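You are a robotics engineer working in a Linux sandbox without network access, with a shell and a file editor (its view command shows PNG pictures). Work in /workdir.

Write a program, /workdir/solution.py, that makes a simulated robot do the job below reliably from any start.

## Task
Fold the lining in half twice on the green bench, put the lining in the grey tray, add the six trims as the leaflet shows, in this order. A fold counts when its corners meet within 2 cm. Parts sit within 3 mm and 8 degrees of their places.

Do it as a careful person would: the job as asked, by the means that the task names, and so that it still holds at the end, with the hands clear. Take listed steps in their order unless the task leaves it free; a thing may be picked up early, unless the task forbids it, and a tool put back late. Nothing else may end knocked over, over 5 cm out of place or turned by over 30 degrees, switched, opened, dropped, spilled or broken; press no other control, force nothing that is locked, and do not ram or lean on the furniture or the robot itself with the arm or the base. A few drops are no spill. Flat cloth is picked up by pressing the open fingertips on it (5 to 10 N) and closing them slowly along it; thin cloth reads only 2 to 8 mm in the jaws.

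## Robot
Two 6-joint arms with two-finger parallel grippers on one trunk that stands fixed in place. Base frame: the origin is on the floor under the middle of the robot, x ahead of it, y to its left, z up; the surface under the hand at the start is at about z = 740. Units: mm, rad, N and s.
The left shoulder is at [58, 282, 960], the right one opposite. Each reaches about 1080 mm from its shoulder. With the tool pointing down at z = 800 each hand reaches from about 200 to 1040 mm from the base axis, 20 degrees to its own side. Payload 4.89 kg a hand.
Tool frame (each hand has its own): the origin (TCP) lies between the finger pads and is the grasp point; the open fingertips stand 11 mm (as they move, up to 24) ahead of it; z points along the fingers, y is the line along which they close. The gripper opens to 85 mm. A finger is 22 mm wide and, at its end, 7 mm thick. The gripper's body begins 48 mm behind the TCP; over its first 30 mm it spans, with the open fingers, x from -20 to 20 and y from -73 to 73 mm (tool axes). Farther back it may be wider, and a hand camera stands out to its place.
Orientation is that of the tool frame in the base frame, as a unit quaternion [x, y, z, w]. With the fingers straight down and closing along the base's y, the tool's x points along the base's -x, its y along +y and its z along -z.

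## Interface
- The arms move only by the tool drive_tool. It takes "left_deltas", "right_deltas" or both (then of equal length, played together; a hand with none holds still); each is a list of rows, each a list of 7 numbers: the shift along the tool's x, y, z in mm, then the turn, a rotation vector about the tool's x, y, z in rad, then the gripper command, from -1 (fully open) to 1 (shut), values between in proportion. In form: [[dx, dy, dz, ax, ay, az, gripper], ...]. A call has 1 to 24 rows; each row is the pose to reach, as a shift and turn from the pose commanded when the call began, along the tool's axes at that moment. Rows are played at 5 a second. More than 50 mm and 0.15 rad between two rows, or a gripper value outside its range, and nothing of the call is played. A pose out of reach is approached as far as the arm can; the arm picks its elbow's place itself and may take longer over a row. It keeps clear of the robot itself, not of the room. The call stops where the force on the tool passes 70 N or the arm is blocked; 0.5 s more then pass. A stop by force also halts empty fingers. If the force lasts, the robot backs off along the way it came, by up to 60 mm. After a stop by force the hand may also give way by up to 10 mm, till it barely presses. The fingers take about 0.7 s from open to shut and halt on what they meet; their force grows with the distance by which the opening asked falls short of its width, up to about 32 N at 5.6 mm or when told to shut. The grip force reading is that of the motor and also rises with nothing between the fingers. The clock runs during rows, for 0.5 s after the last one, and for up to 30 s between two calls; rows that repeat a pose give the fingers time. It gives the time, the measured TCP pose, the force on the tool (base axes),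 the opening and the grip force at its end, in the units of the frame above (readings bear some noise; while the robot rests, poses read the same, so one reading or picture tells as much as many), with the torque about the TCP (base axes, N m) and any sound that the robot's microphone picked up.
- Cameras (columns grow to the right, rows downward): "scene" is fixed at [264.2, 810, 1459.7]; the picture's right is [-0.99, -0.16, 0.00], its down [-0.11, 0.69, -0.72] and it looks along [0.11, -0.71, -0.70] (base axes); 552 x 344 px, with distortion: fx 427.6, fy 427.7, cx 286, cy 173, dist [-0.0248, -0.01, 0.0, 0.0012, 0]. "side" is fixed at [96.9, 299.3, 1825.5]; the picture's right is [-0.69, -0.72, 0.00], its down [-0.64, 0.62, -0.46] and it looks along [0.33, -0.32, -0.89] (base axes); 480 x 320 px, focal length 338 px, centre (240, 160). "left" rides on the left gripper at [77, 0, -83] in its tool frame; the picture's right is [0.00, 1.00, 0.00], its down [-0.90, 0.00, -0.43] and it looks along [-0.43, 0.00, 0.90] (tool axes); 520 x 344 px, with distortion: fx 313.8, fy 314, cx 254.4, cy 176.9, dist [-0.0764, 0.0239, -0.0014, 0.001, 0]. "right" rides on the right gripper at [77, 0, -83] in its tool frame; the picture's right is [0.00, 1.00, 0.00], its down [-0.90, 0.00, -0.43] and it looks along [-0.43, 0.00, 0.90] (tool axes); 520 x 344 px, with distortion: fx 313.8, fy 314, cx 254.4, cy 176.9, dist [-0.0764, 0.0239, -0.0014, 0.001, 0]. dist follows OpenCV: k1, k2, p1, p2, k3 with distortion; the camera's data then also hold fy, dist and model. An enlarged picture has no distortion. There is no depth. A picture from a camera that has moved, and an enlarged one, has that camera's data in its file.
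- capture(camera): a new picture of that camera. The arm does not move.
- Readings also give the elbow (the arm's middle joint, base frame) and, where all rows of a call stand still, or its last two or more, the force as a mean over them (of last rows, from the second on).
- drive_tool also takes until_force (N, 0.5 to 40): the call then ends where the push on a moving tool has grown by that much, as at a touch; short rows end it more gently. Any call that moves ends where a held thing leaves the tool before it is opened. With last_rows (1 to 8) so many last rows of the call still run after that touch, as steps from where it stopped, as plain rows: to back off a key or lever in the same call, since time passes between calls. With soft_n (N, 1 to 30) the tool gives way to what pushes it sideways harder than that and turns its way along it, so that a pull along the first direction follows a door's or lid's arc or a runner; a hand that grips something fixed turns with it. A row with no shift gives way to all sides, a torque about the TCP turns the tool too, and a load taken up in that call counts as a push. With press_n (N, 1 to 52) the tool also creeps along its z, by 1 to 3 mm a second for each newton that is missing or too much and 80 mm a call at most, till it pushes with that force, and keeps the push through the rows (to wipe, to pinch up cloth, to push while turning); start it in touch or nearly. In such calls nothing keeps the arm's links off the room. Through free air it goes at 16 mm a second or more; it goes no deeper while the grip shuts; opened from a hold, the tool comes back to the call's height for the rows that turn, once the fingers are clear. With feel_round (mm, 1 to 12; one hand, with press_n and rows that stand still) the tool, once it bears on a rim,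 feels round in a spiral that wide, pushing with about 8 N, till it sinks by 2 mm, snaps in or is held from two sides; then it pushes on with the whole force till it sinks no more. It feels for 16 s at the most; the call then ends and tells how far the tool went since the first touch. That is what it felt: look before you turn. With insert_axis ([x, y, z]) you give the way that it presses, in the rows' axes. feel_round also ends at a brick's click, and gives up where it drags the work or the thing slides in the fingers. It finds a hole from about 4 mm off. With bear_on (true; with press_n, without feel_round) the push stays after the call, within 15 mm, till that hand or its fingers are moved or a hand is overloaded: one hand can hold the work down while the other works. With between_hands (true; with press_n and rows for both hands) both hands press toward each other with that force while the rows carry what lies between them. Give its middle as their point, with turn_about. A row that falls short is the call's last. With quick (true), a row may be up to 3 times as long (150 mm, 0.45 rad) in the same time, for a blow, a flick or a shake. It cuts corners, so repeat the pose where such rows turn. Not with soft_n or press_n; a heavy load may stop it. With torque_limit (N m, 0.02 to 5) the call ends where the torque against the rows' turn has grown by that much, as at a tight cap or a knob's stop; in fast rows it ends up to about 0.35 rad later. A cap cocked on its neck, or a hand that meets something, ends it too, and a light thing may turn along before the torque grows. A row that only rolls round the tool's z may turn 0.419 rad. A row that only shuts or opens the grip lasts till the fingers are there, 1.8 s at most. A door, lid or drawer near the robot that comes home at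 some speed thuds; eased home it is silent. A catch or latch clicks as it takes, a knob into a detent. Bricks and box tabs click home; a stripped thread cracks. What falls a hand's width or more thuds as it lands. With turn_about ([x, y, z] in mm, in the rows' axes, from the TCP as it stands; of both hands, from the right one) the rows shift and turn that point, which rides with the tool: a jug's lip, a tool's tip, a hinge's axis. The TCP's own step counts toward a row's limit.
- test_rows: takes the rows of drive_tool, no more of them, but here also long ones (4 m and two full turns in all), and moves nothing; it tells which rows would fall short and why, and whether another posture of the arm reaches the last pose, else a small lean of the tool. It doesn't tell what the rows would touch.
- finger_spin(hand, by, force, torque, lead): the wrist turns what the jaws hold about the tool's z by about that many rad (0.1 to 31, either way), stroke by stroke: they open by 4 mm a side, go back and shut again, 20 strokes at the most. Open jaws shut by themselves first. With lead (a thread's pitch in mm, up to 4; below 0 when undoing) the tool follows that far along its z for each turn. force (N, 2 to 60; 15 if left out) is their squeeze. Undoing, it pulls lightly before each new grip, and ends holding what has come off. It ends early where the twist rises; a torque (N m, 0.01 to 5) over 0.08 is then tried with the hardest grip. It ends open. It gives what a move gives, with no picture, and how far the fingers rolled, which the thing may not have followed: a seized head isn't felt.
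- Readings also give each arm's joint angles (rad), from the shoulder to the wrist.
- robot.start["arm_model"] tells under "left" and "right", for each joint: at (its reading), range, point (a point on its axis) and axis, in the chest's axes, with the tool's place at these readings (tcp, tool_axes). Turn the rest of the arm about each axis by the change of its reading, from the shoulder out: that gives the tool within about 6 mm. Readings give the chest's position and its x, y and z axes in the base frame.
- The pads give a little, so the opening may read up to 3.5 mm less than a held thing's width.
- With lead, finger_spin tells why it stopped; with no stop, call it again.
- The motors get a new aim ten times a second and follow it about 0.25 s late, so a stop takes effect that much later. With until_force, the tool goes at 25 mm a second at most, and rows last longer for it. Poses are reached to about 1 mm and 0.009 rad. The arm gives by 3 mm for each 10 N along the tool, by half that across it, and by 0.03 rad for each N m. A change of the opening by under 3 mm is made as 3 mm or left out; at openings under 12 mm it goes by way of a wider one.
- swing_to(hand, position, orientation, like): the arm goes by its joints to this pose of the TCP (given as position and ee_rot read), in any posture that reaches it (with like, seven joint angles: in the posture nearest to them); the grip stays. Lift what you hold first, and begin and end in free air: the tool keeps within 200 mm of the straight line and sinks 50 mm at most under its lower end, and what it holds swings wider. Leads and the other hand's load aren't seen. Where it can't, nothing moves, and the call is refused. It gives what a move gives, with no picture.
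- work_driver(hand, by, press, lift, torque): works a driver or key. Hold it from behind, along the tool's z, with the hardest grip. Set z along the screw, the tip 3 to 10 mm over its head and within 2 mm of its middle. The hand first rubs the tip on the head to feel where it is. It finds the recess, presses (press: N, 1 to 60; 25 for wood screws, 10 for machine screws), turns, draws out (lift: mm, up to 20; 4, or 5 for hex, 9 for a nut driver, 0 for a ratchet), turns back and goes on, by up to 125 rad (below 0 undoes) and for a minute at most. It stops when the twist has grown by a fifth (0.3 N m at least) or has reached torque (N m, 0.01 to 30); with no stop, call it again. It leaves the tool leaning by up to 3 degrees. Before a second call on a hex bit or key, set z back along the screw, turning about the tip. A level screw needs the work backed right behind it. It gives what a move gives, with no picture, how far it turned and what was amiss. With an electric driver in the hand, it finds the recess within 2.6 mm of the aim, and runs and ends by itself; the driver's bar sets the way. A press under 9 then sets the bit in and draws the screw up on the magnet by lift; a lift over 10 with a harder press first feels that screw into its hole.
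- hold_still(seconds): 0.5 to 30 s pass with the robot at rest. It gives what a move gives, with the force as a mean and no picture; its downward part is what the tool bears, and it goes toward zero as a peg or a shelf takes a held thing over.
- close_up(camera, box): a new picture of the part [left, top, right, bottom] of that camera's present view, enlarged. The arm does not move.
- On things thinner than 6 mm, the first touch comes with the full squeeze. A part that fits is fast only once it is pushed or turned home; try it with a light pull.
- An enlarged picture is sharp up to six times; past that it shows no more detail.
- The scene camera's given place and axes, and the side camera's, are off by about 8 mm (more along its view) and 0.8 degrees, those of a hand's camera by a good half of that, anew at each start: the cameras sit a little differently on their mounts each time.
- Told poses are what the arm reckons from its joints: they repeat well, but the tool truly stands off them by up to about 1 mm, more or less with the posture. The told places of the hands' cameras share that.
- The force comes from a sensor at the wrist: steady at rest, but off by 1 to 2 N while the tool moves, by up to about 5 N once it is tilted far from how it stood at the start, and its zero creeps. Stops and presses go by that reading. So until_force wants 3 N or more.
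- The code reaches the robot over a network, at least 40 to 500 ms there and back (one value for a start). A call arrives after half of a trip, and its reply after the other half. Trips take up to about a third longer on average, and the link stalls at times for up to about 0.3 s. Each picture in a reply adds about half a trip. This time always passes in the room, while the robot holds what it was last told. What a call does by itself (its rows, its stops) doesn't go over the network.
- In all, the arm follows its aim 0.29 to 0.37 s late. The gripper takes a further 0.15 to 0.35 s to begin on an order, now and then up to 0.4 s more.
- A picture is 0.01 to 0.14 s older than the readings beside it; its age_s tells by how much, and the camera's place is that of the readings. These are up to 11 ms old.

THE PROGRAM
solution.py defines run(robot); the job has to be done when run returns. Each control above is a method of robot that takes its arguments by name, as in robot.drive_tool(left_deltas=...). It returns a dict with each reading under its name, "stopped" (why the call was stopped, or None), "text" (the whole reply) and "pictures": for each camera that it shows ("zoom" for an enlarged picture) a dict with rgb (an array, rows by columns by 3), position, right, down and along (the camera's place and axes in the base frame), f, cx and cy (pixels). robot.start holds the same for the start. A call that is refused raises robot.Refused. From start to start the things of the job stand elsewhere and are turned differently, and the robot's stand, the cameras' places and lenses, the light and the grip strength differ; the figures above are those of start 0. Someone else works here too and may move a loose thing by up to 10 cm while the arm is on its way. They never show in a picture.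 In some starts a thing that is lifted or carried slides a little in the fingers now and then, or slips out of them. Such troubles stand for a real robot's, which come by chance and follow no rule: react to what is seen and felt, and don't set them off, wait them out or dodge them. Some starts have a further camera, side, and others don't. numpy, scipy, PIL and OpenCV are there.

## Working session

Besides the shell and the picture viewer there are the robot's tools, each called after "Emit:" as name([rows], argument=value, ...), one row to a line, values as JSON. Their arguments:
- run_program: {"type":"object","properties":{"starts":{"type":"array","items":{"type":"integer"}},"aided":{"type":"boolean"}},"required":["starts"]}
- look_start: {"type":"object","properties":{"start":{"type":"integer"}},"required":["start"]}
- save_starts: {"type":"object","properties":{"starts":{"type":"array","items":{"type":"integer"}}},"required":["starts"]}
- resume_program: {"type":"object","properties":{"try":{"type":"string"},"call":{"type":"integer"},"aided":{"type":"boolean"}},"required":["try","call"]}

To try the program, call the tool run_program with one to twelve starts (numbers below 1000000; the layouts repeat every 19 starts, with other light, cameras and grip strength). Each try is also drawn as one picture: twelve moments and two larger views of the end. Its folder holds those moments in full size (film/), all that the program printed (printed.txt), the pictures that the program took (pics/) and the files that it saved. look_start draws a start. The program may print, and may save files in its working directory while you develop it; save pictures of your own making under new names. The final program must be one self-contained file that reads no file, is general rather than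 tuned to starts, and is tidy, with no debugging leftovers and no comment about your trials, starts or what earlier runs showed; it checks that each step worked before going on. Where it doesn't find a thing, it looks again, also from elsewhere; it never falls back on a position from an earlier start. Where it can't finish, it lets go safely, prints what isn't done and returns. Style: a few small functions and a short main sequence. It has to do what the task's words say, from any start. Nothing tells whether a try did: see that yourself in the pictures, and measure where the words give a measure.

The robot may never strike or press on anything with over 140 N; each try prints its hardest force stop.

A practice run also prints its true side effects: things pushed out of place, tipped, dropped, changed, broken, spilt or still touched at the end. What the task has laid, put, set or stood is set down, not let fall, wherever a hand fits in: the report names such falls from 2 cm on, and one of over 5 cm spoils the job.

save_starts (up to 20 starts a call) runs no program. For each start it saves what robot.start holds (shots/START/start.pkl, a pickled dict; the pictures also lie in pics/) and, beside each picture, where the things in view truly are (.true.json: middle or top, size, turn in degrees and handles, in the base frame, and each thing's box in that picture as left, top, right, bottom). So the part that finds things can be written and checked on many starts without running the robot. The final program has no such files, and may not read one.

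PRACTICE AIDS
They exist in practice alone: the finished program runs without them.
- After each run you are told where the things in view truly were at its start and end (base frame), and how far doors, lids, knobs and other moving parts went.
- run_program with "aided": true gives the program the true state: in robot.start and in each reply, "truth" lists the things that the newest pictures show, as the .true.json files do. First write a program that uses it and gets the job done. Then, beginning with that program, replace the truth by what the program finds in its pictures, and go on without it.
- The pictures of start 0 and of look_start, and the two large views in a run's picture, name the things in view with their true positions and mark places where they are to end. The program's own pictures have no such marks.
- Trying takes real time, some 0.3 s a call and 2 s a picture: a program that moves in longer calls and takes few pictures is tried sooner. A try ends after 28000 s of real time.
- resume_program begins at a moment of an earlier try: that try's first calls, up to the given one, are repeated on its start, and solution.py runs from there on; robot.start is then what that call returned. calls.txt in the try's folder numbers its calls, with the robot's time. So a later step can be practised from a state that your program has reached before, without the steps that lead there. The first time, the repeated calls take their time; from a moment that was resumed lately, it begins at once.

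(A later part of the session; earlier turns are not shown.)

```bash
cd /workdir; cat dev/p1_core.py dev/p2_clothsee.py dev/p3_survey.py
```

```text
"""Spreads the lining, folds it twice, lays it in the tray and adds the six trims.

Lengths are in mm, in the base frame. Everything is found with the two hand cameras.
"""
import re
from contextlib import suppress
from itertools import product

import cv2
import numpy as np
from scipy import ndimage
from scipy.optimize import least_squares
from scipy.signal import find_peaks
from scipy.spatial.transform import Rotation

HANDS = ('left', 'right')
SHOULDER = {'left': np.array([60., 420.]), 'right': np.array([60., -420.])}
REACH = 880.            # from a shoulder's axis, with the tool pointing down
BENCH = 740.
TRAVEL = 1080.          # tool height that clears everything on the bench
OPEN = 85.
FINGERS = 24.           # the shut fingertips stand this far ahead of the TCP
X, Y, Z = np.eye(3)
CAMERA_AT = np.array([77., 0., -83.])
CAMERA_AXIS = np.array([-0.4305, 0., 0.9026])
CAMERA_TILT = 25.5


class Failed(Exception):
    """A step could not be done."""


# ---------------------------------------------------------------- geometry

def unit(v):
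    return np.asarray(v, float) / np.linalg.norm(v)


def at(xy, z):
    return np.array([xy[0], xy[1], z], float)


def heading(v):
    return np.degrees(np.arctan2(v[1], v[0]))


def bearing(degrees):
    return np.stack([np.cos(np.radians(degrees)), np.sin(np.radians(degrees))], -1)


def leftward(v):
    return np.array([-v[1], v[0]])


def turned(xy, degrees):
    return xy[..., :1] * bearing(degrees) + xy[..., 1:] * bearing(degrees + 90)


def half_turn(degrees, around=0.):
    """The angle, give or take half turns, that lies nearest to `around`."""
    return (degrees - around + 90) % 180 - 90 + around


def tool(yaw=0., lean=0.):
    """Tool axes: fingers down, leaning away from the camera's side by `lean`, turned by `yaw`."""
    return Rotation.from_euler('yz', [180 - lean, yaw], degrees=True).as_matrix()


def turn(axis, degrees):
    return Rotation.from_rotvec(unit(axis) * np.radians(degrees)).as_matrix()


def blend(axes, other, share):
    return axes @ Rotation.from_rotvec(Rotation.from_matrix(axes.T @ other).as_rotvec() * share).as_matrix()


def reach_of_fingers(opening):
    return FINGERS - 13 * (opening / OPEN) ** 3


def by_tips(tips, axes):
    """The pose that puts the shut fingertips at `tips`."""
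    return tips - axes[:, 2] * FINGERS, axes


def wrist(hand, place, axes):
    """Where the wrist and the forearm's end stand for a pose of the tool, and the heading of the arm."""
    side = 1 if hand == 'right' else -1
    centre = place - 242 * axes[:, 2]
    out = centre[:2] - SHOULDER[hand]
    course = heading(out) - side * np.degrees(np.arcsin(min(134 / np.linalg.norm(out), 1)))
    inward = side * at(leftward(bearing(course)), 0)
    return centre, centre + 100 * side * unit(np.cross(inward, axes[:, 2])) - 127 * inward, course


def twist(hand, place, axes):
    """How far the wrist is rolled for that pose; it stops just short of half a turn either way."""
    return (heading(axes[:, 1]) - 90 - wrist(hand, place, axes)[2] + 180) % 360 - 180


def off_body(hand, tips, axes):
    """The pose at `tips`, leaning outward as far as it takes to keep the wrist off the robot."""
    for lean in range(45):
        place, leaning = by_tips(tips, turn(Y, lean) @ axes)
        if np.linalg.norm(wrist(hand, place, leaning)[0][:2] - SHOULDER[hand]) > np.interp(place[2], [850, 1090], [290, 180]):
            break
    return place, leaning


def meeting(places, rays):
    """The point nearest to all the rays, and by how much they miss it."""
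    across = np.eye(3) - np.asarray(rays)[:, :, None] * np.asarray(rays)[:, None]
    point = np.linalg.solve(across.sum(0), np.einsum('nij,nj->i', across, places))
    return point, np.linalg.norm(np.einsum('nij,nj->ni', across, point - places), axis=1).max()


# ---------------------------------------------------------------- cameras

class View:
    """A picture with its camera; `fix` corrects the camera's place on its mount."""

    def __init__(self, picture, fix=np.zeros(6)):
        told = np.array([picture['right'], picture['down'], picture['along']]).T
        self.picture, self.rgb = picture, np.array(picture['rgb'], order='C')
        self.place = picture['position'] + told @ fix[:3]
        self.axes = told @ Rotation.from_rotvec(fix[3:]).as_matrix()
        self.lens = np.array([[picture['f'], 0, picture['cx']],
                              [0, picture.get('fy', picture['f']), picture['cy']], [0, 0, 1]])
        self.dist = np.array(picture.get('dist', np.zeros(5)), float)
        self.shades = {}

    def shade(self, blur):
        if blur not in self.shades:
            self.shades[blur] = np.log(cv2.GaussianBlur(self.rgb.astype(np.float32), (0, 0), blur) + 10)
        return self.shades[blur]

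    def shows(self, pixels):
        """Whether those pixels lie in the picture and beside the open fingers."""
        aside, down = np.moveaxis((pixels - self.lens[:2, 2]) / np.diag(self.lens)[:2], -1, 0)
        return np.all((pixels > 0) & (pixels < self.rgb.shape[1::-1]), -1) & ((down < 0.17) | (np.abs(aside) < 0.33))

    def rays(self, pixels):
        flat = cv2.undistortPoints(np.reshape(pixels, (-1, 1, 2)).astype(float), self.lens, self.dist)[:, 0]
        rays = np.c_[flat, np.ones(len(flat))] @ self.axes.T
        return rays / np.linalg.norm(rays, axis=1, keepdims=True)

    def points(self, pixels, z):
        rays = self.rays(pixels)
        return self.place + rays * (z - self.place[2]) / rays[:, 2:]

    def pixels(self, points):
        seen = (np.asarray(points, float) - self.place) @ self.axes
        depth = np.maximum(seen[..., 2], 1.)
        x, y = seen[..., 0] / depth, seen[..., 1] / depth
        k1, k2, p1, p2, k3 = self.dist
        r2 = np.minimum(x * x + y * y, 2.)
        gain = 1 + r2 * (k1 + r2 * (k2 + r2 * k3))
        bent = np.stack([x * gain + 2 * p1 * x * y + p2 * (r2 + 2 * x * x),
                         y * gain + 2 * p2 * x * y + p1 * (r2 + 2 * y * y)], -1)
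        return bent * np.diag(self.lens)[:2] + self.lens[:2, 2]

    def plan(self, origin, size, z, cell=1.):
        """The picture laid on the level z: rows run along x and columns along y from `origin`."""
        x, y = np.meshgrid(*(o + np.arange(0, s, cell) for o, s in zip(origin, size)), indexing='ij')
        uv = self.pixels(np.stack([x, y, np.full_like(x, z)], -1)).astype(np.float32)
        return cv2.remap(self.rgb, uv[..., 0], uv[..., 1], cv2.INTER_CUBIC)


def feature_tracks(pictures):
    """Rows of (track, picture, column, row) for the features that three pictures or more share."""
    beside_fingers = np.full(pictures[0]['rgb'].shape[:2], 255, np.uint8)
    beside_fingers[215:, :165] = beside_fingers[215:, 345:] = 0
    sift = cv2.SIFT_create(contrastThreshold=0.02, enable_precise_upscale=True)
    found = [sift.detectAndCompute(cv2.cvtColor(p['rgb'], cv2.COLOR_RGB2GRAY), beside_fingers) for p in pictures]
    tracks = {}
    for i, (spots, marks) in enumerate(found):
        for j, (other_spots, other_marks) in enumerate(found):
            if i != j and min(len(spots), len(other_spots)) > 2:
                for best, second in cv2.BFMatcher().knnMatch(marks, other_marks, 2):
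                    if best.distance < 0.75 * second.distance:
                        track = tracks.setdefault((i, best.queryIdx), [(i, *spots[best.queryIdx].pt)])
                        track.append((j, *other_spots[best.trainIdx].pt))
    return np.array([(n, *sight) for n, track in enumerate(tracks.values()) if len(track) > 2 for sight in track])


def mount_error(pictures):
    """The shift and turn of a hand camera that make the rays to shared features meet."""
    scale = np.array([5, 5, 5, .01, .01, .01])

    def misses(x, sights):
        track = sights[:, 0].astype(int)
        rays, places = np.zeros((2, len(sights), 3))
        for j in np.unique(sights[:, 1]).astype(int):
            view, mine = View(pictures[j], x * scale), sights[:, 1] == j
            rays[mine], places[mine] = view.rays(sights[mine, 2:]), view.place
        across = np.eye(3) - rays[:, :, None] * rays[:, None]
        a, b = np.zeros((track.max() + 1, 3, 3)) + 1e-9 * np.eye(3), np.zeros((track.max() + 1, 3, 1))
        np.add.at(a, track, across)
        np.add.at(b, track, across @ places[:, :, None])
        towards = np.linalg.solve(a, b)[track, :, 0] - places
        return pictures[0]['f'] * np.cross(rays, towards / np.linalg.norm(towards, axis=1, keepdims=True))

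    sights, x = feature_tracks(pictures), np.zeros(6)
    for gate in (12, 3, 1.2):
        if len(sights) < 100:
            return None
        kept = sights[~np.isin(sights[:, 0], sights[np.linalg.norm(misses(x, sights), axis=1) > gate, 0])]
        if len(kept) < 100:
            return None
        x = least_squares(lambda v: np.r_[misses(v, kept).ravel(), v], x, loss='soft_l1', f_scale=gate / 4).x
    return x * scale


# ---------------------------------------------------------------- motion

class Rig:
    """The robot, moved by poses in the base frame."""

    def __init__(self, robot):
        self.robot, self.state = robot, robot.start
        self.opening = {hand: OPEN for hand in HANDS}
        self.fix = {hand: np.zeros(6) for hand in HANDS}

    def place(self, hand):
        return np.array(self.state[hand + '_position'], float)

    def axes(self, hand):
        return Rotation.from_quat(self.state[hand + '_ee_rot']).as_matrix()

    def tips(self, hand):
        return self.place(hand) + self.axes(hand)[:, 2] * FINGERS

    def gap(self, hand):
        return self.state[hand + '_finger_gap']

    def force(self, hand):
        return np.array(self.state[hand + '_wrist_force'], float)

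    def drive(self, rows, **options):
        """Plays rows of (shift, turn, opening) for each hand; tells the row that ended the call early, if any."""
        deltas = {hand + '_deltas': [[*map(float, row[:6]), float(np.clip(1 - 2 * row[6] / OPEN, -1, 1))] for row in r]
                  for hand, r in rows.items()}
        self.state = self.robot.drive_tool(**deltas, **options)
        stop = self.state['stopped'] or ''
        short = np.array(re.findall(r'row (\d+):.*?short by ([\d.]+) mm and ([\d.]+) rad', self.state['text']), float)
        ends = [int(row) for row in re.findall(r'in row (\d+)', stop)] + [int(row) for row, _, _ in short]
        last = min(ends) - 1 if ends else None
        self.opening.update({hand: r[-1 if last is None else min(last, len(r) - 1)][6] for hand, r in rows.items()})
        if any(mm > 8 or rad > 0.08 for _, mm, rad in short):
            raise Failed('an arm could not get where it had to')
        if stop and not (self.touched() or 'left the tool' in stop or 'feel_round' in options):
            raise Failed('a hand met something')
        return last

    def touched(self):
        return 'as much as was asked' in (self.state['stopped'] or '')

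    def press(self, rows, force):
        """Plays rows without turns while the tools press, going on where the cloth shifts in the fingers."""
        rows = {hand: np.array(r, float) for hand, r in rows.items()}
        while len(next(iter(rows.values()))):
            last = self.drive(rows, press_n=force)
            if last is None:
                break
            rows = {hand: r[last + 1:] - np.r_[r[min(last, len(r) - 1), :6], 0] for hand, r in rows.items()}

    def plot(self, paths, step):
        """Poses at most `step` apart through each hand's goals, starting where it stands."""
        poses = {hand: [(self.place(hand), self.axes(hand))] for hand in paths}
        for goals in zip(*paths.values()):
            legs = {hand: (*poses[hand][-1], place, poses[hand][-1][1] if axes is None else axes)
                    for hand, (place, axes) in zip(paths, goals)}
            count = 1 + int(max(max(np.linalg.norm(end - start) / step, Rotation.from_matrix(old.T @ new).magnitude() / 0.14)
                                for start, old, end, new in legs.values()))
            for hand, (start, old, end, new) in legs.items():
                poses[hand] += [(start + (end - start) * k, blend(old, new, k)) for k in np.arange(1, count + 1) / count]
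        return poses

    def move(self, paths, step=48., tries=25, **options):
        """Moves each hand through its list of (place, axes), in time with the other; tells if a touch ended it."""
        poses = self.plot(paths, step)
        count = len(next(iter(poses.values()))) - 1
        for first in range(0, count, 24):
            rows = {}
            for hand, track in poses.items():
                origin, frame = track[first]
                rows[hand] = [[*frame.T @ (place - origin), *Rotation.from_matrix(frame.T @ axes).as_rotvec(),
                               self.opening[hand]] for place, axes in track[first + 1:first + 25]]
            last = self.drive(rows, **options)
            if self.touched():
                return True
            if last is not None and not tries:
                raise Failed('an arm could not get where it had to')
            if last is not None:
                rest = min(first + last + 2, count + (not self.state['stopped']))
                return self.move({hand: track[rest:] for hand, track in poses.items()}, step, tries - 1, **options)
        return False

    def route(self, hand, place, axes):
        """The poses of a way to that pose on which the wrist does not roll against its stop."""
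        old, new = twist(hand, self.place(hand), self.axes(hand)), twist(hand, place, axes)
        middle = (self.place(hand) + place) / 2
        return [(middle, tool(wrist(hand, middle, tool())[2] + (old + new) / 2))] * int(abs(new - old) > 140) + [(place, axes)]

    def reaches(self, hand, path):
        origin, frame = self.place(hand), self.axes(hand)
        rows = [[*frame.T @ (place - origin), *Rotation.from_matrix(frame.T @ axes).as_rotvec(), 0.] for place, axes in path]
        return 'hand would fall short' not in self.robot.test_rows(**{hand + '_deltas': np.array(rows).tolist()})['text']

    def go(self, hand, place, axes=None, **options):
        return self.move({hand: [(place, axes)]}, **options)

    def shift(self, hands, by, **options):
        return self.move({hand: [(self.place(hand) + by, None)] for hand in hands}, **options)

    def rise(self, hands, z):
        """Up to that height; on the way an outstretched arm is drawn in, and a hand near its shoulder moves off."""
        paths = {}
        for hand in hands:
            place = self.place(hand)
            near, far = place[:2] - SHOULDER[hand], wrist(hand, place, self.axes(hand))[0][:2] - SHOULDER[hand]
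            aside = unit(near) * max(330 - np.linalg.norm(near), 0) - unit(far) * max(np.linalg.norm(far) - 830, 0)
            if place[2] < z - 3:
                paths[hand] = [(at(place[:2] + aside, z), None)]
        if paths:
            self.move(paths)

    def grip(self, hands, *openings):
        while openings:
            last = self.drive({hand: [[0] * 6 + [opening] for opening in openings] for hand in hands})
            openings = () if last is None else openings[last + 1:]

    def wait(self, seconds=0.5):
        self.state = self.robot.hold_still(seconds=seconds)

    def look(self, hand, box=None):
        if box is None:
            return View(self.robot.capture(camera=hand)['pictures'][hand], self.fix[hand])
        return View(self.robot.close_up(camera=hand, box=box)['pictures']['zoom'], self.fix[hand])

    def look_at(self, hand, target, distance, yaw=0., slant=0., roll=0., box=None):
        """A picture of `target` from that far, slanting outward by `slant` or as far as the reach needs, and sideways by `roll`."""
        for slant in np.arange(slant, slant + 41, 4):
            axes = turn(at(bearing(yaw), 0), roll) @ tool(yaw, slant - CAMERA_TILT)
            place = target - axes @ (CAMERA_AXIS * distance + CAMERA_AT)
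            if np.linalg.norm(wrist(hand, place, axes)[1] - at(SHOULDER[hand], 960)) < 795:
                break
        self.opening[hand] = OPEN
        self.move({hand: self.route(hand, place, axes)})
        self.wait()
        return self.look(hand, box)


# ---------------------------------------------------------------- seeing the lining

SIDE = 315.             # of the square lining
MAP_ORIGIN, MAP_SIZE = np.array([100., -950.]), np.array([800., 1400.])


def hsv(rgb, blur=1.):
    return np.moveaxis(cv2.cvtColor(cv2.GaussianBlur(rgb, (0, 0), blur), cv2.COLOR_RGB2HSV).astype(float), -1, 0)


def largest(mask):
    labels, count = ndimage.label(mask)
    return labels == 1 + np.argmax(np.bincount(labels.ravel())[1:]) if count else mask


def is_lining(rgb):
    """The patch that holds the most deep yellow, with its paler sheen."""
    hue, saturation, value = hsv(rgb)
    yellow = ndimage.binary_opening((hue > 16.5) & (hue < 36) & (saturation > 85) & (value > 35), iterations=2)
    labels, _ = ndimage.label(yellow)
    deep = np.bincount(labels[yellow & (saturation > 155) & (hue > 18.5)], minlength=1)
    return (labels == np.argmax(deep)) & (deep.max() > 200)


def warmth(rgb):
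    return (rgb[..., 0] - rgb[..., 2]) / (rgb[..., 0] + rgb[..., 2] + 5)


def is_bench(rgb):
    hue, saturation, value = hsv(rgb)
    green = (hue > 45) & (hue < 95) & (saturation > 45) & (value > 15)
    if not green.any():
        return green
    return (np.abs(hue - np.median(hue[green])) < 10) & (saturation > 0.65 * np.median(saturation[green])) & (value > 15)


class Lining:
    """The lining's outline and corners, from a picture taken above it."""

    def __init__(self, view, z=BENCH + 2):
        self.view, self.plan = view, view.plan(MAP_ORIGIN, MAP_SIZE, z)
        core = is_lining(self.plan)
        self.area, self.whole = 0., False
        if core.sum() < 4000:
            return
        soft = cv2.GaussianBlur(self.plan.astype(np.float32), (0, 0), 1.)
        near = ndimage.distance_transform_edt(~core)
        rim = 0.4 * np.median(soft[core], 0) + 0.6 * np.median(soft[(near > 5) & (near < 12)], 0)
        self.mask = ndimage.binary_fill_holes(largest((warmth(soft) > warmth(rim)) & (near < 15) | ndimage.binary_erosion(core, iterations=5)))
        outline = max(cv2.findContours(self.mask.astype(np.uint8), cv2.RETR_EXTERNAL, cv2.CHAIN_APPROX_NONE)[0], key=len)
        outline = ndimage.gaussian_filter1d(outline[:, 0, ::-1] + MAP_ORIGIN, 1.5, axis=0, mode='wrap')
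        run = np.r_[0, np.cumsum(np.linalg.norm(np.diff(outline, axis=0), axis=1))]
        self.outline = np.stack([np.interp(np.arange(run[-1]), run, c) for c in outline.T], -1)
        self.area = float(self.mask.sum())
        self.centre = np.array(ndimage.center_of_mass(self.mask)) + MAP_ORIGIN
        self.shade = np.log(soft[..., :2].sum(-1) + 1)
        self.whole = np.mean(self.plan[(near > 4) & (near < 8)].max(1) == 0) < 0.002
        middle, _, angle = cv2.minAreaRect(self.outline.astype(np.float32))
        self.middle, self.ahead = np.array(middle), bearing((angle + 45) % 90 - 45)
        self.across = leftward(self.ahead)
        self.size = np.ptp(self.outline @ np.c_[self.ahead, self.across], axis=0)
        self.fill = self.area / self.size.prod()

    def edge(self, start, way):
        """Where the outline is crossed on going from `start` along `way`."""
        along, aside = (self.outline - start) @ way, (self.outline - start) @ leftward(way)
        crossing = np.argsort(np.abs(aside) + 1e3 * (along < 0))[:16]
        return start + way * np.median(along[crossing])

    def twill(self, way):
        """The strength of the weave's ribs that lie across `way`."""
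        ribs = np.clip(self.shade - ndimage.gaussian_filter(self.shade, 4), -0.03, 0.03) * ndimage.binary_erosion(self.mask, iterations=8)
        power = ndimage.gaussian_filter(np.abs(np.fft.fft2(ribs)) ** 2, (1.5, 2.5))
        waves = np.stack(np.meshgrid(*map(np.fft.fftfreq, ribs.shape), indexing='ij'), -1)
        return power[(np.abs(waves @ way - 0.11) < 0.025) & (np.abs(waves @ leftward(way)) < 0.02)].max()

    def corners(self):
        """The outline's tips, the likeliest true corner first."""
        ahead, behind = (np.roll(self.outline, k, 0) - self.outline for k in (-16, 16))
        angle = np.degrees(np.arctan2(ahead[:, 0] * behind[:, 1] - ahead[:, 1] * behind[:, 0],
                                      np.sum(ahead * behind, 1))) % 360
        tips = np.flatnonzero((angle == ndimage.minimum_filter1d(angle, 31, mode='wrap')) & (angle < 140))
        return sorted((Corner(self, i) for i in tips), key=lambda corner: corner.doubt)


class Corner:
    """A tip of the outline: its place, its two edges, and how unlike a flat corner it is."""

    def __init__(self, lining, index):
        outline, self.index = lining.outline, index
        arms = [outline[(index + way * np.arange(5, 45)) % len(outline)] for way in (1, -1)]
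        self.edges = [unit(arm[15:25].mean(0) - arm[:10].mean(0)) for arm in arms]
        self.place = outline[index]
        self.angle = np.degrees(np.arccos(np.clip(self.edges[0] @ self.edges[1], -1, 1)))
        normals = [np.array([-edge[1], edge[0]]) for edge in self.edges]
        self.bend = max(np.abs((arm - arm[:25].mean(0)) @ n).max() for arm, n in zip(arms, normals))
        self.blunt = max(abs((self.place - arm[:25].mean(0)) @ n) for arm, n in zip(arms, normals))
        u, v = np.meshgrid(np.arange(6, 40, 2.), np.arange(6, 40, 2.))
        inside = self.place + u.reshape(-1, 1) * self.edges[0] + v.reshape(-1, 1) * self.edges[1]
        self.uneven = np.std(ndimage.map_coordinates(lining.shade, (inside - MAP_ORIGIN).T, order=1, mode='nearest'))
        self.doubt = np.linalg.norm([(self.angle - 88) / 15, self.bend / 5, self.blunt / 3, self.uneven / 0.04])


def hanging_tips(view, guess):
    """The rays to the lowest tips of the lining that hangs near `guess`."""
    hue, saturation, _ = hsv(view.rgb, 0.6)
    patch = ndimage.binary_propagation(is_lining(view.rgb), np.ones((3, 3)), (hue > 15) & (hue < 42) & (saturation > 85))
    lowest = (patch * np.arange(len(patch))[:, None]).max(0)
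    columns, found = find_peaks(lowest, prominence=4, height=1)
    tips = np.c_[columns, found['peak_heights']]
    per_mm = view.lens[0, 0] / np.linalg.norm(guess - view.place)
    tips = tips[np.linalg.norm(tips - view.pixels(guess), axis=1) < 75 * per_mm]
    if not len(tips):
        raise Failed('the corners of the lining were not seen')
    return view.rays(tips[tips[:, 1] > tips[:, 1].max() - 25 * per_mm])


# ---------------------------------------------------------------- the survey

PARK = {'left': np.array([450., 380., TRAVEL]), 'right': np.array([450., -420., TRAVEL])}
SURVEY = [([480, -60, BENCH], 540, 0, 0), ([630, -40, 800], 450, 0, 10), ([600, 40, 800], 420, 60, 30),
          ([630, -40, 800], 380, 0, 45), ([600, -100, 800], 420, -60, 30), ([520, 80, 780], 430, 0, 25)]


def park(rig, *hands):
    """Straight up, then out of the way."""
    rig.rise(hands, TRAVEL - 100)
    for hand in hands:
        rig.move({hand: rig.route(hand, PARK[hand], tool())})


def cells(xy, size):
    """The indices of those places in a map with cells of that size."""
    return tuple(np.moveaxis(np.clip((xy - MAP_ORIGIN) / size + 0.5, 0, MAP_SIZE / size - 1).astype(int), -1, 0))


class Bench:
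    """Where the bench is bare (or under the lining): a site for folding, and a spot with room to turn the lining."""

    def __init__(self, views):
        plans = [view.plan(MAP_ORIGIN, MAP_SIZE, BENCH, 4.) for view in views]
        covered = [ndimage.binary_fill_holes(ndimage.binary_dilation(is_lining(plan), iterations=2)) for plan in plans]
        bare = np.any([ndimage.binary_opening(is_bench(plan)) for plan in plans] + covered, 0)
        bare = largest(ndimage.binary_closing(bare, iterations=2))
        self.clearance = 4 * (ndimage.distance_transform_edt(bare) - ndimage.distance_transform_edt(~bare))
        self.wall = MAP_ORIGIN[1] + 4 * np.median(np.argmax(bare[80:130], 1))
        for depth in range(360, 300, -8):
            fits = np.argwhere(ndimage.minimum_filter(bare, (depth // 4, 109), mode='constant')) * 4 + MAP_ORIGIN
            fits = fits[(fits[:, 1] > -480) & (fits[:, 1] < 0)]
            if len(fits):
                break
        else:
            raise Failed('there is no room on the bench to spread the lining')
        self.site = fits[fits[:, 1] > fits[:, 1].max() - 10].mean(0)
        roomy = np.argwhere(self.clearance >= min(self.clearance.max(), 228)) * 4 + MAP_ORIGIN
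        self.spot = roomy[np.argmin(np.linalg.norm(roomy - self.site, axis=1))]
        self.longest = 200.     # pull that may start near the shoulder, where the fingertips can judder
        self.scopes = np.array([[self.scope(MAP_ORIGIN + [x, y]) for y in np.arange(0, MAP_SIZE[1], 10)] for x in np.arange(0, MAP_SIZE[0], 10)])

    def room(self, xy):
        return self.clearance[cells(xy, 4)]

    def scope(self, xy):
        """The room under the right wrist when that hand touches the bench at `xy`; none if the robot, the wall or a thing is in the way."""
        out = xy - SHOULDER['right']
        if not 185 < np.linalg.norm(out) < REACH or abs(leftward(unit(out)) @ xy) < 215 or self.room(xy) < 10:
            return 0
        centre, forearm, _ = wrist('right', *off_body('right', at(xy, BENCH), tool()))
        return self.room(centre[:2]) * (forearm[1] > self.wall + 85)

    def allows(self, start, end):
        """Whether the right hand can pull the cloth from `start` to `end`."""
        length, out, out_at_end = (np.linalg.norm(a - b, axis=-1) for a, b in
                                   ((end, start), (start, SHOULDER['right']), (end, SHOULDER['right'])))
        way = np.min([self.scopes[cells(start + (end - start) * share, 10)] for share in (0.3, 0.65, 1)], 0)
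        free = (self.scopes[cells(start, 10)] > 30) & (way > 60) & (self.room(end + 40 * (end - start) / length[..., None]) > 5)
        return free & (out_at_end > 220) & ((out > 400) | (length < self.longest))


def survey(rig):
    """Finds how each hand's camera really sits, from its pictures of the leaflet and the tray."""
    park(rig, *HANDS)
    views = []
    for hand in HANDS:
        pictures = []
        for shift in (0, -80, 80):
            pictures += [rig.look_at(hand, np.add(target, [0, shift, 0]), *how).picture for target, *how in SURVEY]
            fix = mount_error(pictures)
            if fix is not None:
                break
        else:
            raise Failed(f'the {hand} camera could not be calibrated')
        rig.fix[hand] = fix
        views += [View(picture, fix) for picture in pictures]
        if hand == 'right':
            views += [rig.look_at(hand, at([x, -500], BENCH), 540) for x in (620, 470)]
        else:
            park(rig, hand)
    return Bench(views)


def find_lining(rig, guess):
    """Looks from above until the whole lining is in the middle of the picture."""
    rig.rise(HANDS, TRAVEL - 100)
    if rig.place('left')[1] < 250:
        park(rig, 'left')
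    elsewhere = [np.array(xy, float) for xy in ([450, -450], [450, -100], [600, -550], [450, 100])]
    for beyond in (50, 45, 15, 70, 30, 0, 50, 15):
        spot = np.clip(guess + [beyond, 0], [420, -560], [700, 60])
        lining = Lining(rig.look_at('right', at(spot, BENCH), 535))
        if lining.area and lining.whole and np.linalg.norm(lining.centre - guess) < 70:
            return lining
        if not lining.area and not elsewhere:
            break
        guess = lining.centre if lining.area else elsewhere.pop(0)
    raise Failed('the lining was not found')
```

```bash
cd /workdir; cat dev/p5_fold.py dev/p8_main.py
```

```text
# ---------------------------------------------------------------- folding the lining

def first_fold(rig, bench, ends):
    """Lifts the lining by the ends of its middle line and drapes it towards the robot; tells where the crease ends."""
    across = ends['left'] - ends['right']
    half = np.linalg.norm(across) / 2
    pinch(rig, {hand: (end - SIGN[hand] * unit(across) * INSET, tool(heading(across) - 90 - 90 * SIGN[hand]))
                for hand, end in ends.items()}, 42.)
    crease = np.array([max(370, bench.site[0] - 115), bench.site[1]])

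    def poses(hand, *way):
        return [off_body(hand, at(crease + [x, SIGN[hand] * (half - INSET)], BENCH + height),
                         turn(Y, -trail * (hand == 'right')) @ tool(-90 * SIGN[hand])) for x, height, trail in way]

    rig.move({hand: [(rig.place(hand) + 155 * Z, None), *poses(hand, (215, 148, 0))] for hand in HANDS}, step=15)
    rig.wait(1.5)
    holding(rig, HANDS)
    note('hang')
    rig.move({hand: poses(hand, (135, 118, 3), (40, 32, 10), (0, 8, 10)) for hand in HANDS}, step=20)
    end = rig.tips('left')[:2]
    rig.grip(HANDS, 8, 14, 24, 24, 24)
    rig.move({hand: [(rig.place(hand) - rig.axes(hand)[:, 2] * 45, None)] for hand in HANDS}, step=8)
    return end


def is_strip(lining):
    return np.abs(lining.size - [SIDE / 2 + 3, SIDE + 4]).max() < 9 and lining.fill > 0.94


def raise_end(rig, end):
    """The right hand takes the standing crease at its left end and lifts it; tells where the two corners stand out."""
    rig.opening['right'] = 44
    rig.move({'right': [by_tips(at(end, BENCH + height), tool(90)) for height in (150, 30)]})
    rig.go('right', *by_tips(at(end, BENCH + 5), tool(90)), step=8)
    rig.grip(['right'], *np.linspace(44, 0, 8)[1:], 0, 0, 0)
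    if rig.gap('right') < 0.8:
        rig.shift(['right'], 25 * Z)
        pinch(rig, {'right': (end - [4, 0], tool(90))}, 38., -1)
    lift = [by_tips(at(end, BENCH) + [68 * k * k, -58 * k * k, 134 * k],
                    turn(Y, -20 * k) @ turn(X, 32 * k) @ tool(90)) for k in (1 / 3, 2 / 3, 1)]
    for attempt in range(3):
        rig.move({'right': lift[1::-1] + lift[1:] if attempt else lift}, step=10)
        holding(rig, ['right'])
        corner, parted = sight_corners(rig)
        if parted < 18:
            break
    return corner


def sight_corners(rig):
    """Where the raised corners are, seen from two sides, and how far they have parted."""
    top = rig.tips('right') - INSET * rig.axes('right')[:, 0]
    guess = top + 135 * rig.axes('right')[:, 2]
    rig.opening['left'] = 60
    rig.go('left', guess + [0, 150, 190], tool(45, -25))
    places, rays, parted = [], [], 0
    for aside in (-15, 115):
        rig.go('left', guess + [aside, 75, 125], tool(90, -42))
        rig.wait()
        view = rig.look('left')
        tips = hanging_tips(view, guess)
        places, rays = places + [view.place], rays + [unit(tips.mean(0))]
        parted = max(parted, np.linalg.norm(np.ptp(tips, axis=0)) * np.linalg.norm(guess - view.place))
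    corner, miss = meeting(places, rays)
    note('corner', corner, round(miss), round(parted), top)
    if miss > 12 or abs(np.linalg.norm(corner - top) - 140) > 25:
        raise Failed('the corners of the lining were not found')
    return corner, parted


def take_corners(rig, corner):
    """The left hand takes both layers beside the raised corners."""
    top = rig.tips('right') - INSET * rig.axes('right')[:, 0]
    pointing = tool(-100, 60)[:, 2]

    def grasp(back):
        down = unit(corner - top)
        up = -unit(down - pointing * (down @ pointing))
        return by_tips(corner - 30 * down + pointing * (20 - back), np.c_[up, np.cross(pointing, up), pointing])

    rig.go('left', *grasp(45), step=30)
    rig.go('left', *grasp(0), step=8)
    rig.grip(['left'], *np.linspace(60, 0, 10)[1:], 0, 0, 0)
    holding(rig, HANDS)
    note('held', rig)


def sight_tail(rig, guess):
    """The outer corner of the strip's end that lies on the bench, and the direction of that end."""
    rig.wait()
    seen = Lining(rig.look('left'), BENCH + 3)
    corner = min(seen.corners(), key=lambda c: np.linalg.norm(c.place - guess)) if seen.area else None
    if corner is None or np.linalg.norm(corner.place - guess) > 45:
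        raise Failed('the other end of the lining was not seen')
    edges = [unit(corner.place - seen.outline[(corner.index + k) % len(seen.outline)]) for k in (-70, 70)]
    return corner.place, max(edges, key=lambda edge: edge[0])


def second_fold(rig, bench, strip):
    """Draws the strip towards the tray by its held end, and lays this end on the other."""
    width = np.linalg.norm(rig.tips('left') - rig.tips('right')) - 3

    def tips(xy, height, over, trail, ahead=X[:2], slack=0):
        """Both hands' fingertips and axes; `over` is how far the end has been turned over, in degrees."""
        square = turn(Z, heading(ahead))
        return {'left': (at(xy, BENCH + height), square @ turn(Y, 11) @ turn(X, trail) @ tool()),
                'right': (at(xy - ahead * (width - slack), BENCH + height + 2),
                          square @ turn(Y, np.interp(over, [135, 170], [-18, -10])) @ tool(90 - over))}

    def carry(*stages):
        rig.move({hand: [by_tips(*stage[hand]) for stage in stages] for hand in HANDS}, step=12)
        holding(rig, HANDS)

    def goal():
        """Where the left fingertips let go: a wider hold is nearer to the corners, and a slanting tail swings back."""
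        spare, slant = np.clip(width - 111, -8, 8), heading(ahead)
        return corner + ahead * (spare + 0.3 * slant - 34) + leftward(ahead) * (0.8 * spare + 0.25 * slant + 24.5)

    tail = np.array([strip.edge(strip.middle, strip.ahead)[0], np.clip(-200, *bench.site[1] + [-40, 35])])
    x = tail[0] - 30
    start = {hand: (rig.tips(hand), rig.axes(hand)) for hand in HANDS}
    level = tips(np.array([x, start['right'][0][1] + 20]), 115, 55, -30)
    stages = []
    for k in np.linspace(0.2, 1, 5):
        mixed = {hand: start[hand][0] * (1 - k) + level[hand][0] * k for hand in HANDS}
        mixed['left'] = mixed['right'] + unit(mixed['left'] - mixed['right']) * width
        stages.append({hand: (mixed[hand], blend(start[hand][1], level[hand][1], k)) for hand in HANDS})
    carry(*stages, tips(np.array([x, tail[1] + 170]), 150, 70, -15), tips(np.array([x, tail[1] + 150]), 185, 85, -2))
    corner, ahead = sight_tail(rig, tail)
    trail = next(t for t in range(30, -1, -3) if t < 3 or np.linalg.norm(
        wrist('left', *by_tips(*tips(corner - [30, -21], 12, 180, t, ahead)['left']))[0][:2] - SHOULDER['left']) < REACH)
    for leg, stages in enumerate(([(130, 140, 100, 0.2, 0), (65, 100, 135, 0.5, 0.5), (35, 62, 155, 0.8, 1)],
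                                  [(12, 38, 172, 1, 1), (0, 12, 180, 1, 1)])):
        if leg:
            corner, ahead = sight_tail(rig, corner)
        back = leftward(ahead)
        note('tail', corner, heading(ahead), width, np.array([30., 21.]), trail)
        carry(*[tips(goal() + back * short, height, over, trail * share, ahead, 9 * slack) for short, height, over, share, slack in stages])
    note('down', rig)
    rig.grip(['right'], 8, 14, 20, 20, 20)
    out = -unit(rig.axes('right')[:, 2] + 0.2 * at(ahead, 0))
    rig.shift(['right'], 45 * out, step=6)
    rig.shift(['right'], 60 * Z)
    rig.go('right', *off_body('right', rig.tips('right') + [-75, 0, 50], rig.axes('right')))
    rig.shift(['right'], 120 * Z)
    rig.grip(['left'], 8, 14, 20, 20, 20)
    rig.move({'left': [by_tips(*tips(goal() - back * way, height, 180, trail * share, ahead)['left']) for way, height, share in ((25, 20, 1), (45, 25, 0.5))]}, step=5)
    rig.shift(['left'], 40 * Z, step=10)
    rig.move({'left': [(rig.place('left') + [20, 30, 80], None), (rig.place('left') + [40, 300, 200], tool())]})
    return corner + (back - ahead) * SIDE / 4


def is_packet(lining, fill=0.88):
    return np.abs(lining.size - SIDE / 2 - 3).max() < 18 and lining.fill > fill


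def put_in_tray(rig, packet, home, back):
    """Gathers the packet's spine between the fingers and draws it over the tray's wall, to lie at `home`."""
    spine = packet.edge(packet.middle, packet.across)
    depth, opening = 61., 69.
    axes = tool(heading(packet.ahead))
    pinch(rig, {'left': (spine + packet.across * (opening / 2 - depth), turn(at(packet.ahead, 0), -2) @ axes)}, opening, -1, 12)
    held = rig.tips('left')[:2]
    end, square = home + back * (packet.size[1] / 2 - depth + 18), tool(heading(back) - 90)
    note('stage', 'shut')
    rig.move({'left': [by_tips(at(held + packet.across * far, BENCH + height), axes) for far, height in ((5, 25), (25, 50))]}, step=12)
    note('stage', 'up')
    rig.move({'left': [by_tips(at(end - back * short, BENCH + height), square) for short, height in ((150, 50), (40, 42), (0, 16))]}, step=12)
    holding(rig, ['left'])
    note('stage', 'in')
    rig.grip(['left'], 8, 14, 20, 26, 26, 26)
    rig.shift(['left'], 80 * Z, step=15)


def stroke(rig, packet, back):
    """One fingertip holds the packet's spine down while the other one draws the top layer flat."""
    centre, axes = packet.edge(packet.middle - 40 * leftward(back), back) - 36 * back, tool(heading(back) - 90)
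    rig.opening['left'] = 50
    rig.go('left', *by_tips(at(centre, BENCH + 55), axes))
    rig.go('left', *by_tips(at(centre, BENCH + 10), axes), step=10)
    openings = [50] * 7 + [*np.linspace(50, OPEN, 10)[1:], OPEN, OPEN]
    rig.press({'left': [[0, (50 - now) / 2, 0, 0, 0, 0, now] for now in openings]}, 14)
    rig.shift(['left'], 50 * Z, step=15)


# ---------------------------------------------------------------- the job

def fold_lining(rig, bench):
    """Spreads the lining and folds it twice; tells how it lies then."""
    end = first_fold(rig, bench, spread_out(rig, bench))
    strip = find_lining(rig, end + [60, -140])
    if not is_strip(strip):
        raise Failed('the first fold has come out askew')
    take_corners(rig, raise_end(rig, end))
    packet = find_lining(rig, second_fold(rig, bench, strip))
    if not is_packet(packet):
        raise Failed('the second fold has come out askew')
    return packet


def packet_in_tray(rig, tray):
    home = tray.point(COMPARTMENT)
    for distance in (300, 380):
        packet = Lining(rig.look_at('left', home, distance), home[2] + 4)
        if packet.area and is_packet(packet, 0.8) and np.all(np.abs((packet.outline - home[:2]) @ tray.axes[:2, :2]) < [108, 128]):
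            return packet
    raise Failed('the lining does not lie folded in the tray')


def stow_lining(rig, packet):
    """Puts the folded lining in the tray's compartment; tells where the tray is."""
    park(rig, 'right')
    tray = find_tray(rig)
    home, back = tray.point(COMPARTMENT), tray.axes[:2, 1]
    put_in_tray(rig, packet, home[:2] + 12 * back, back)
    packet = laid = packet_in_tray(rig, tray)
    note('stowed', packet, 0)
    for _ in range(3):
        if (laid.middle - packet.middle) @ back < 10:       # once it is taut, the packet follows the stroke as a whole
            stroke(rig, packet, back)
            packet = packet_in_tray(rig, tray)
            note('stowed', packet, _ + 1)
    return tray


def run(robot):
    rig = Rig(robot)
    to_do = ['fold the lining', 'put it in the tray'] + [f'add the {shape.name}' for shape, _, _ in KIT]
    try:
        packet = fold_lining(rig, survey(rig))
        to_do.pop(0)
        tray = stow_lining(rig, packet)
        to_do.pop(0)
        for done in range(len(KIT)):
            add_trim(rig, tray, KIT[:done])
            to_do.pop(0)
    except (Failed, robot.Refused) as failure:
        print(f'Stopped, as {failure}. Not done: {", ".join(to_do)}.')
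        put_down(rig)
    with suppress(Failed, robot.Refused):
        rig.rise(HANDS, TRAVEL - 100)
```

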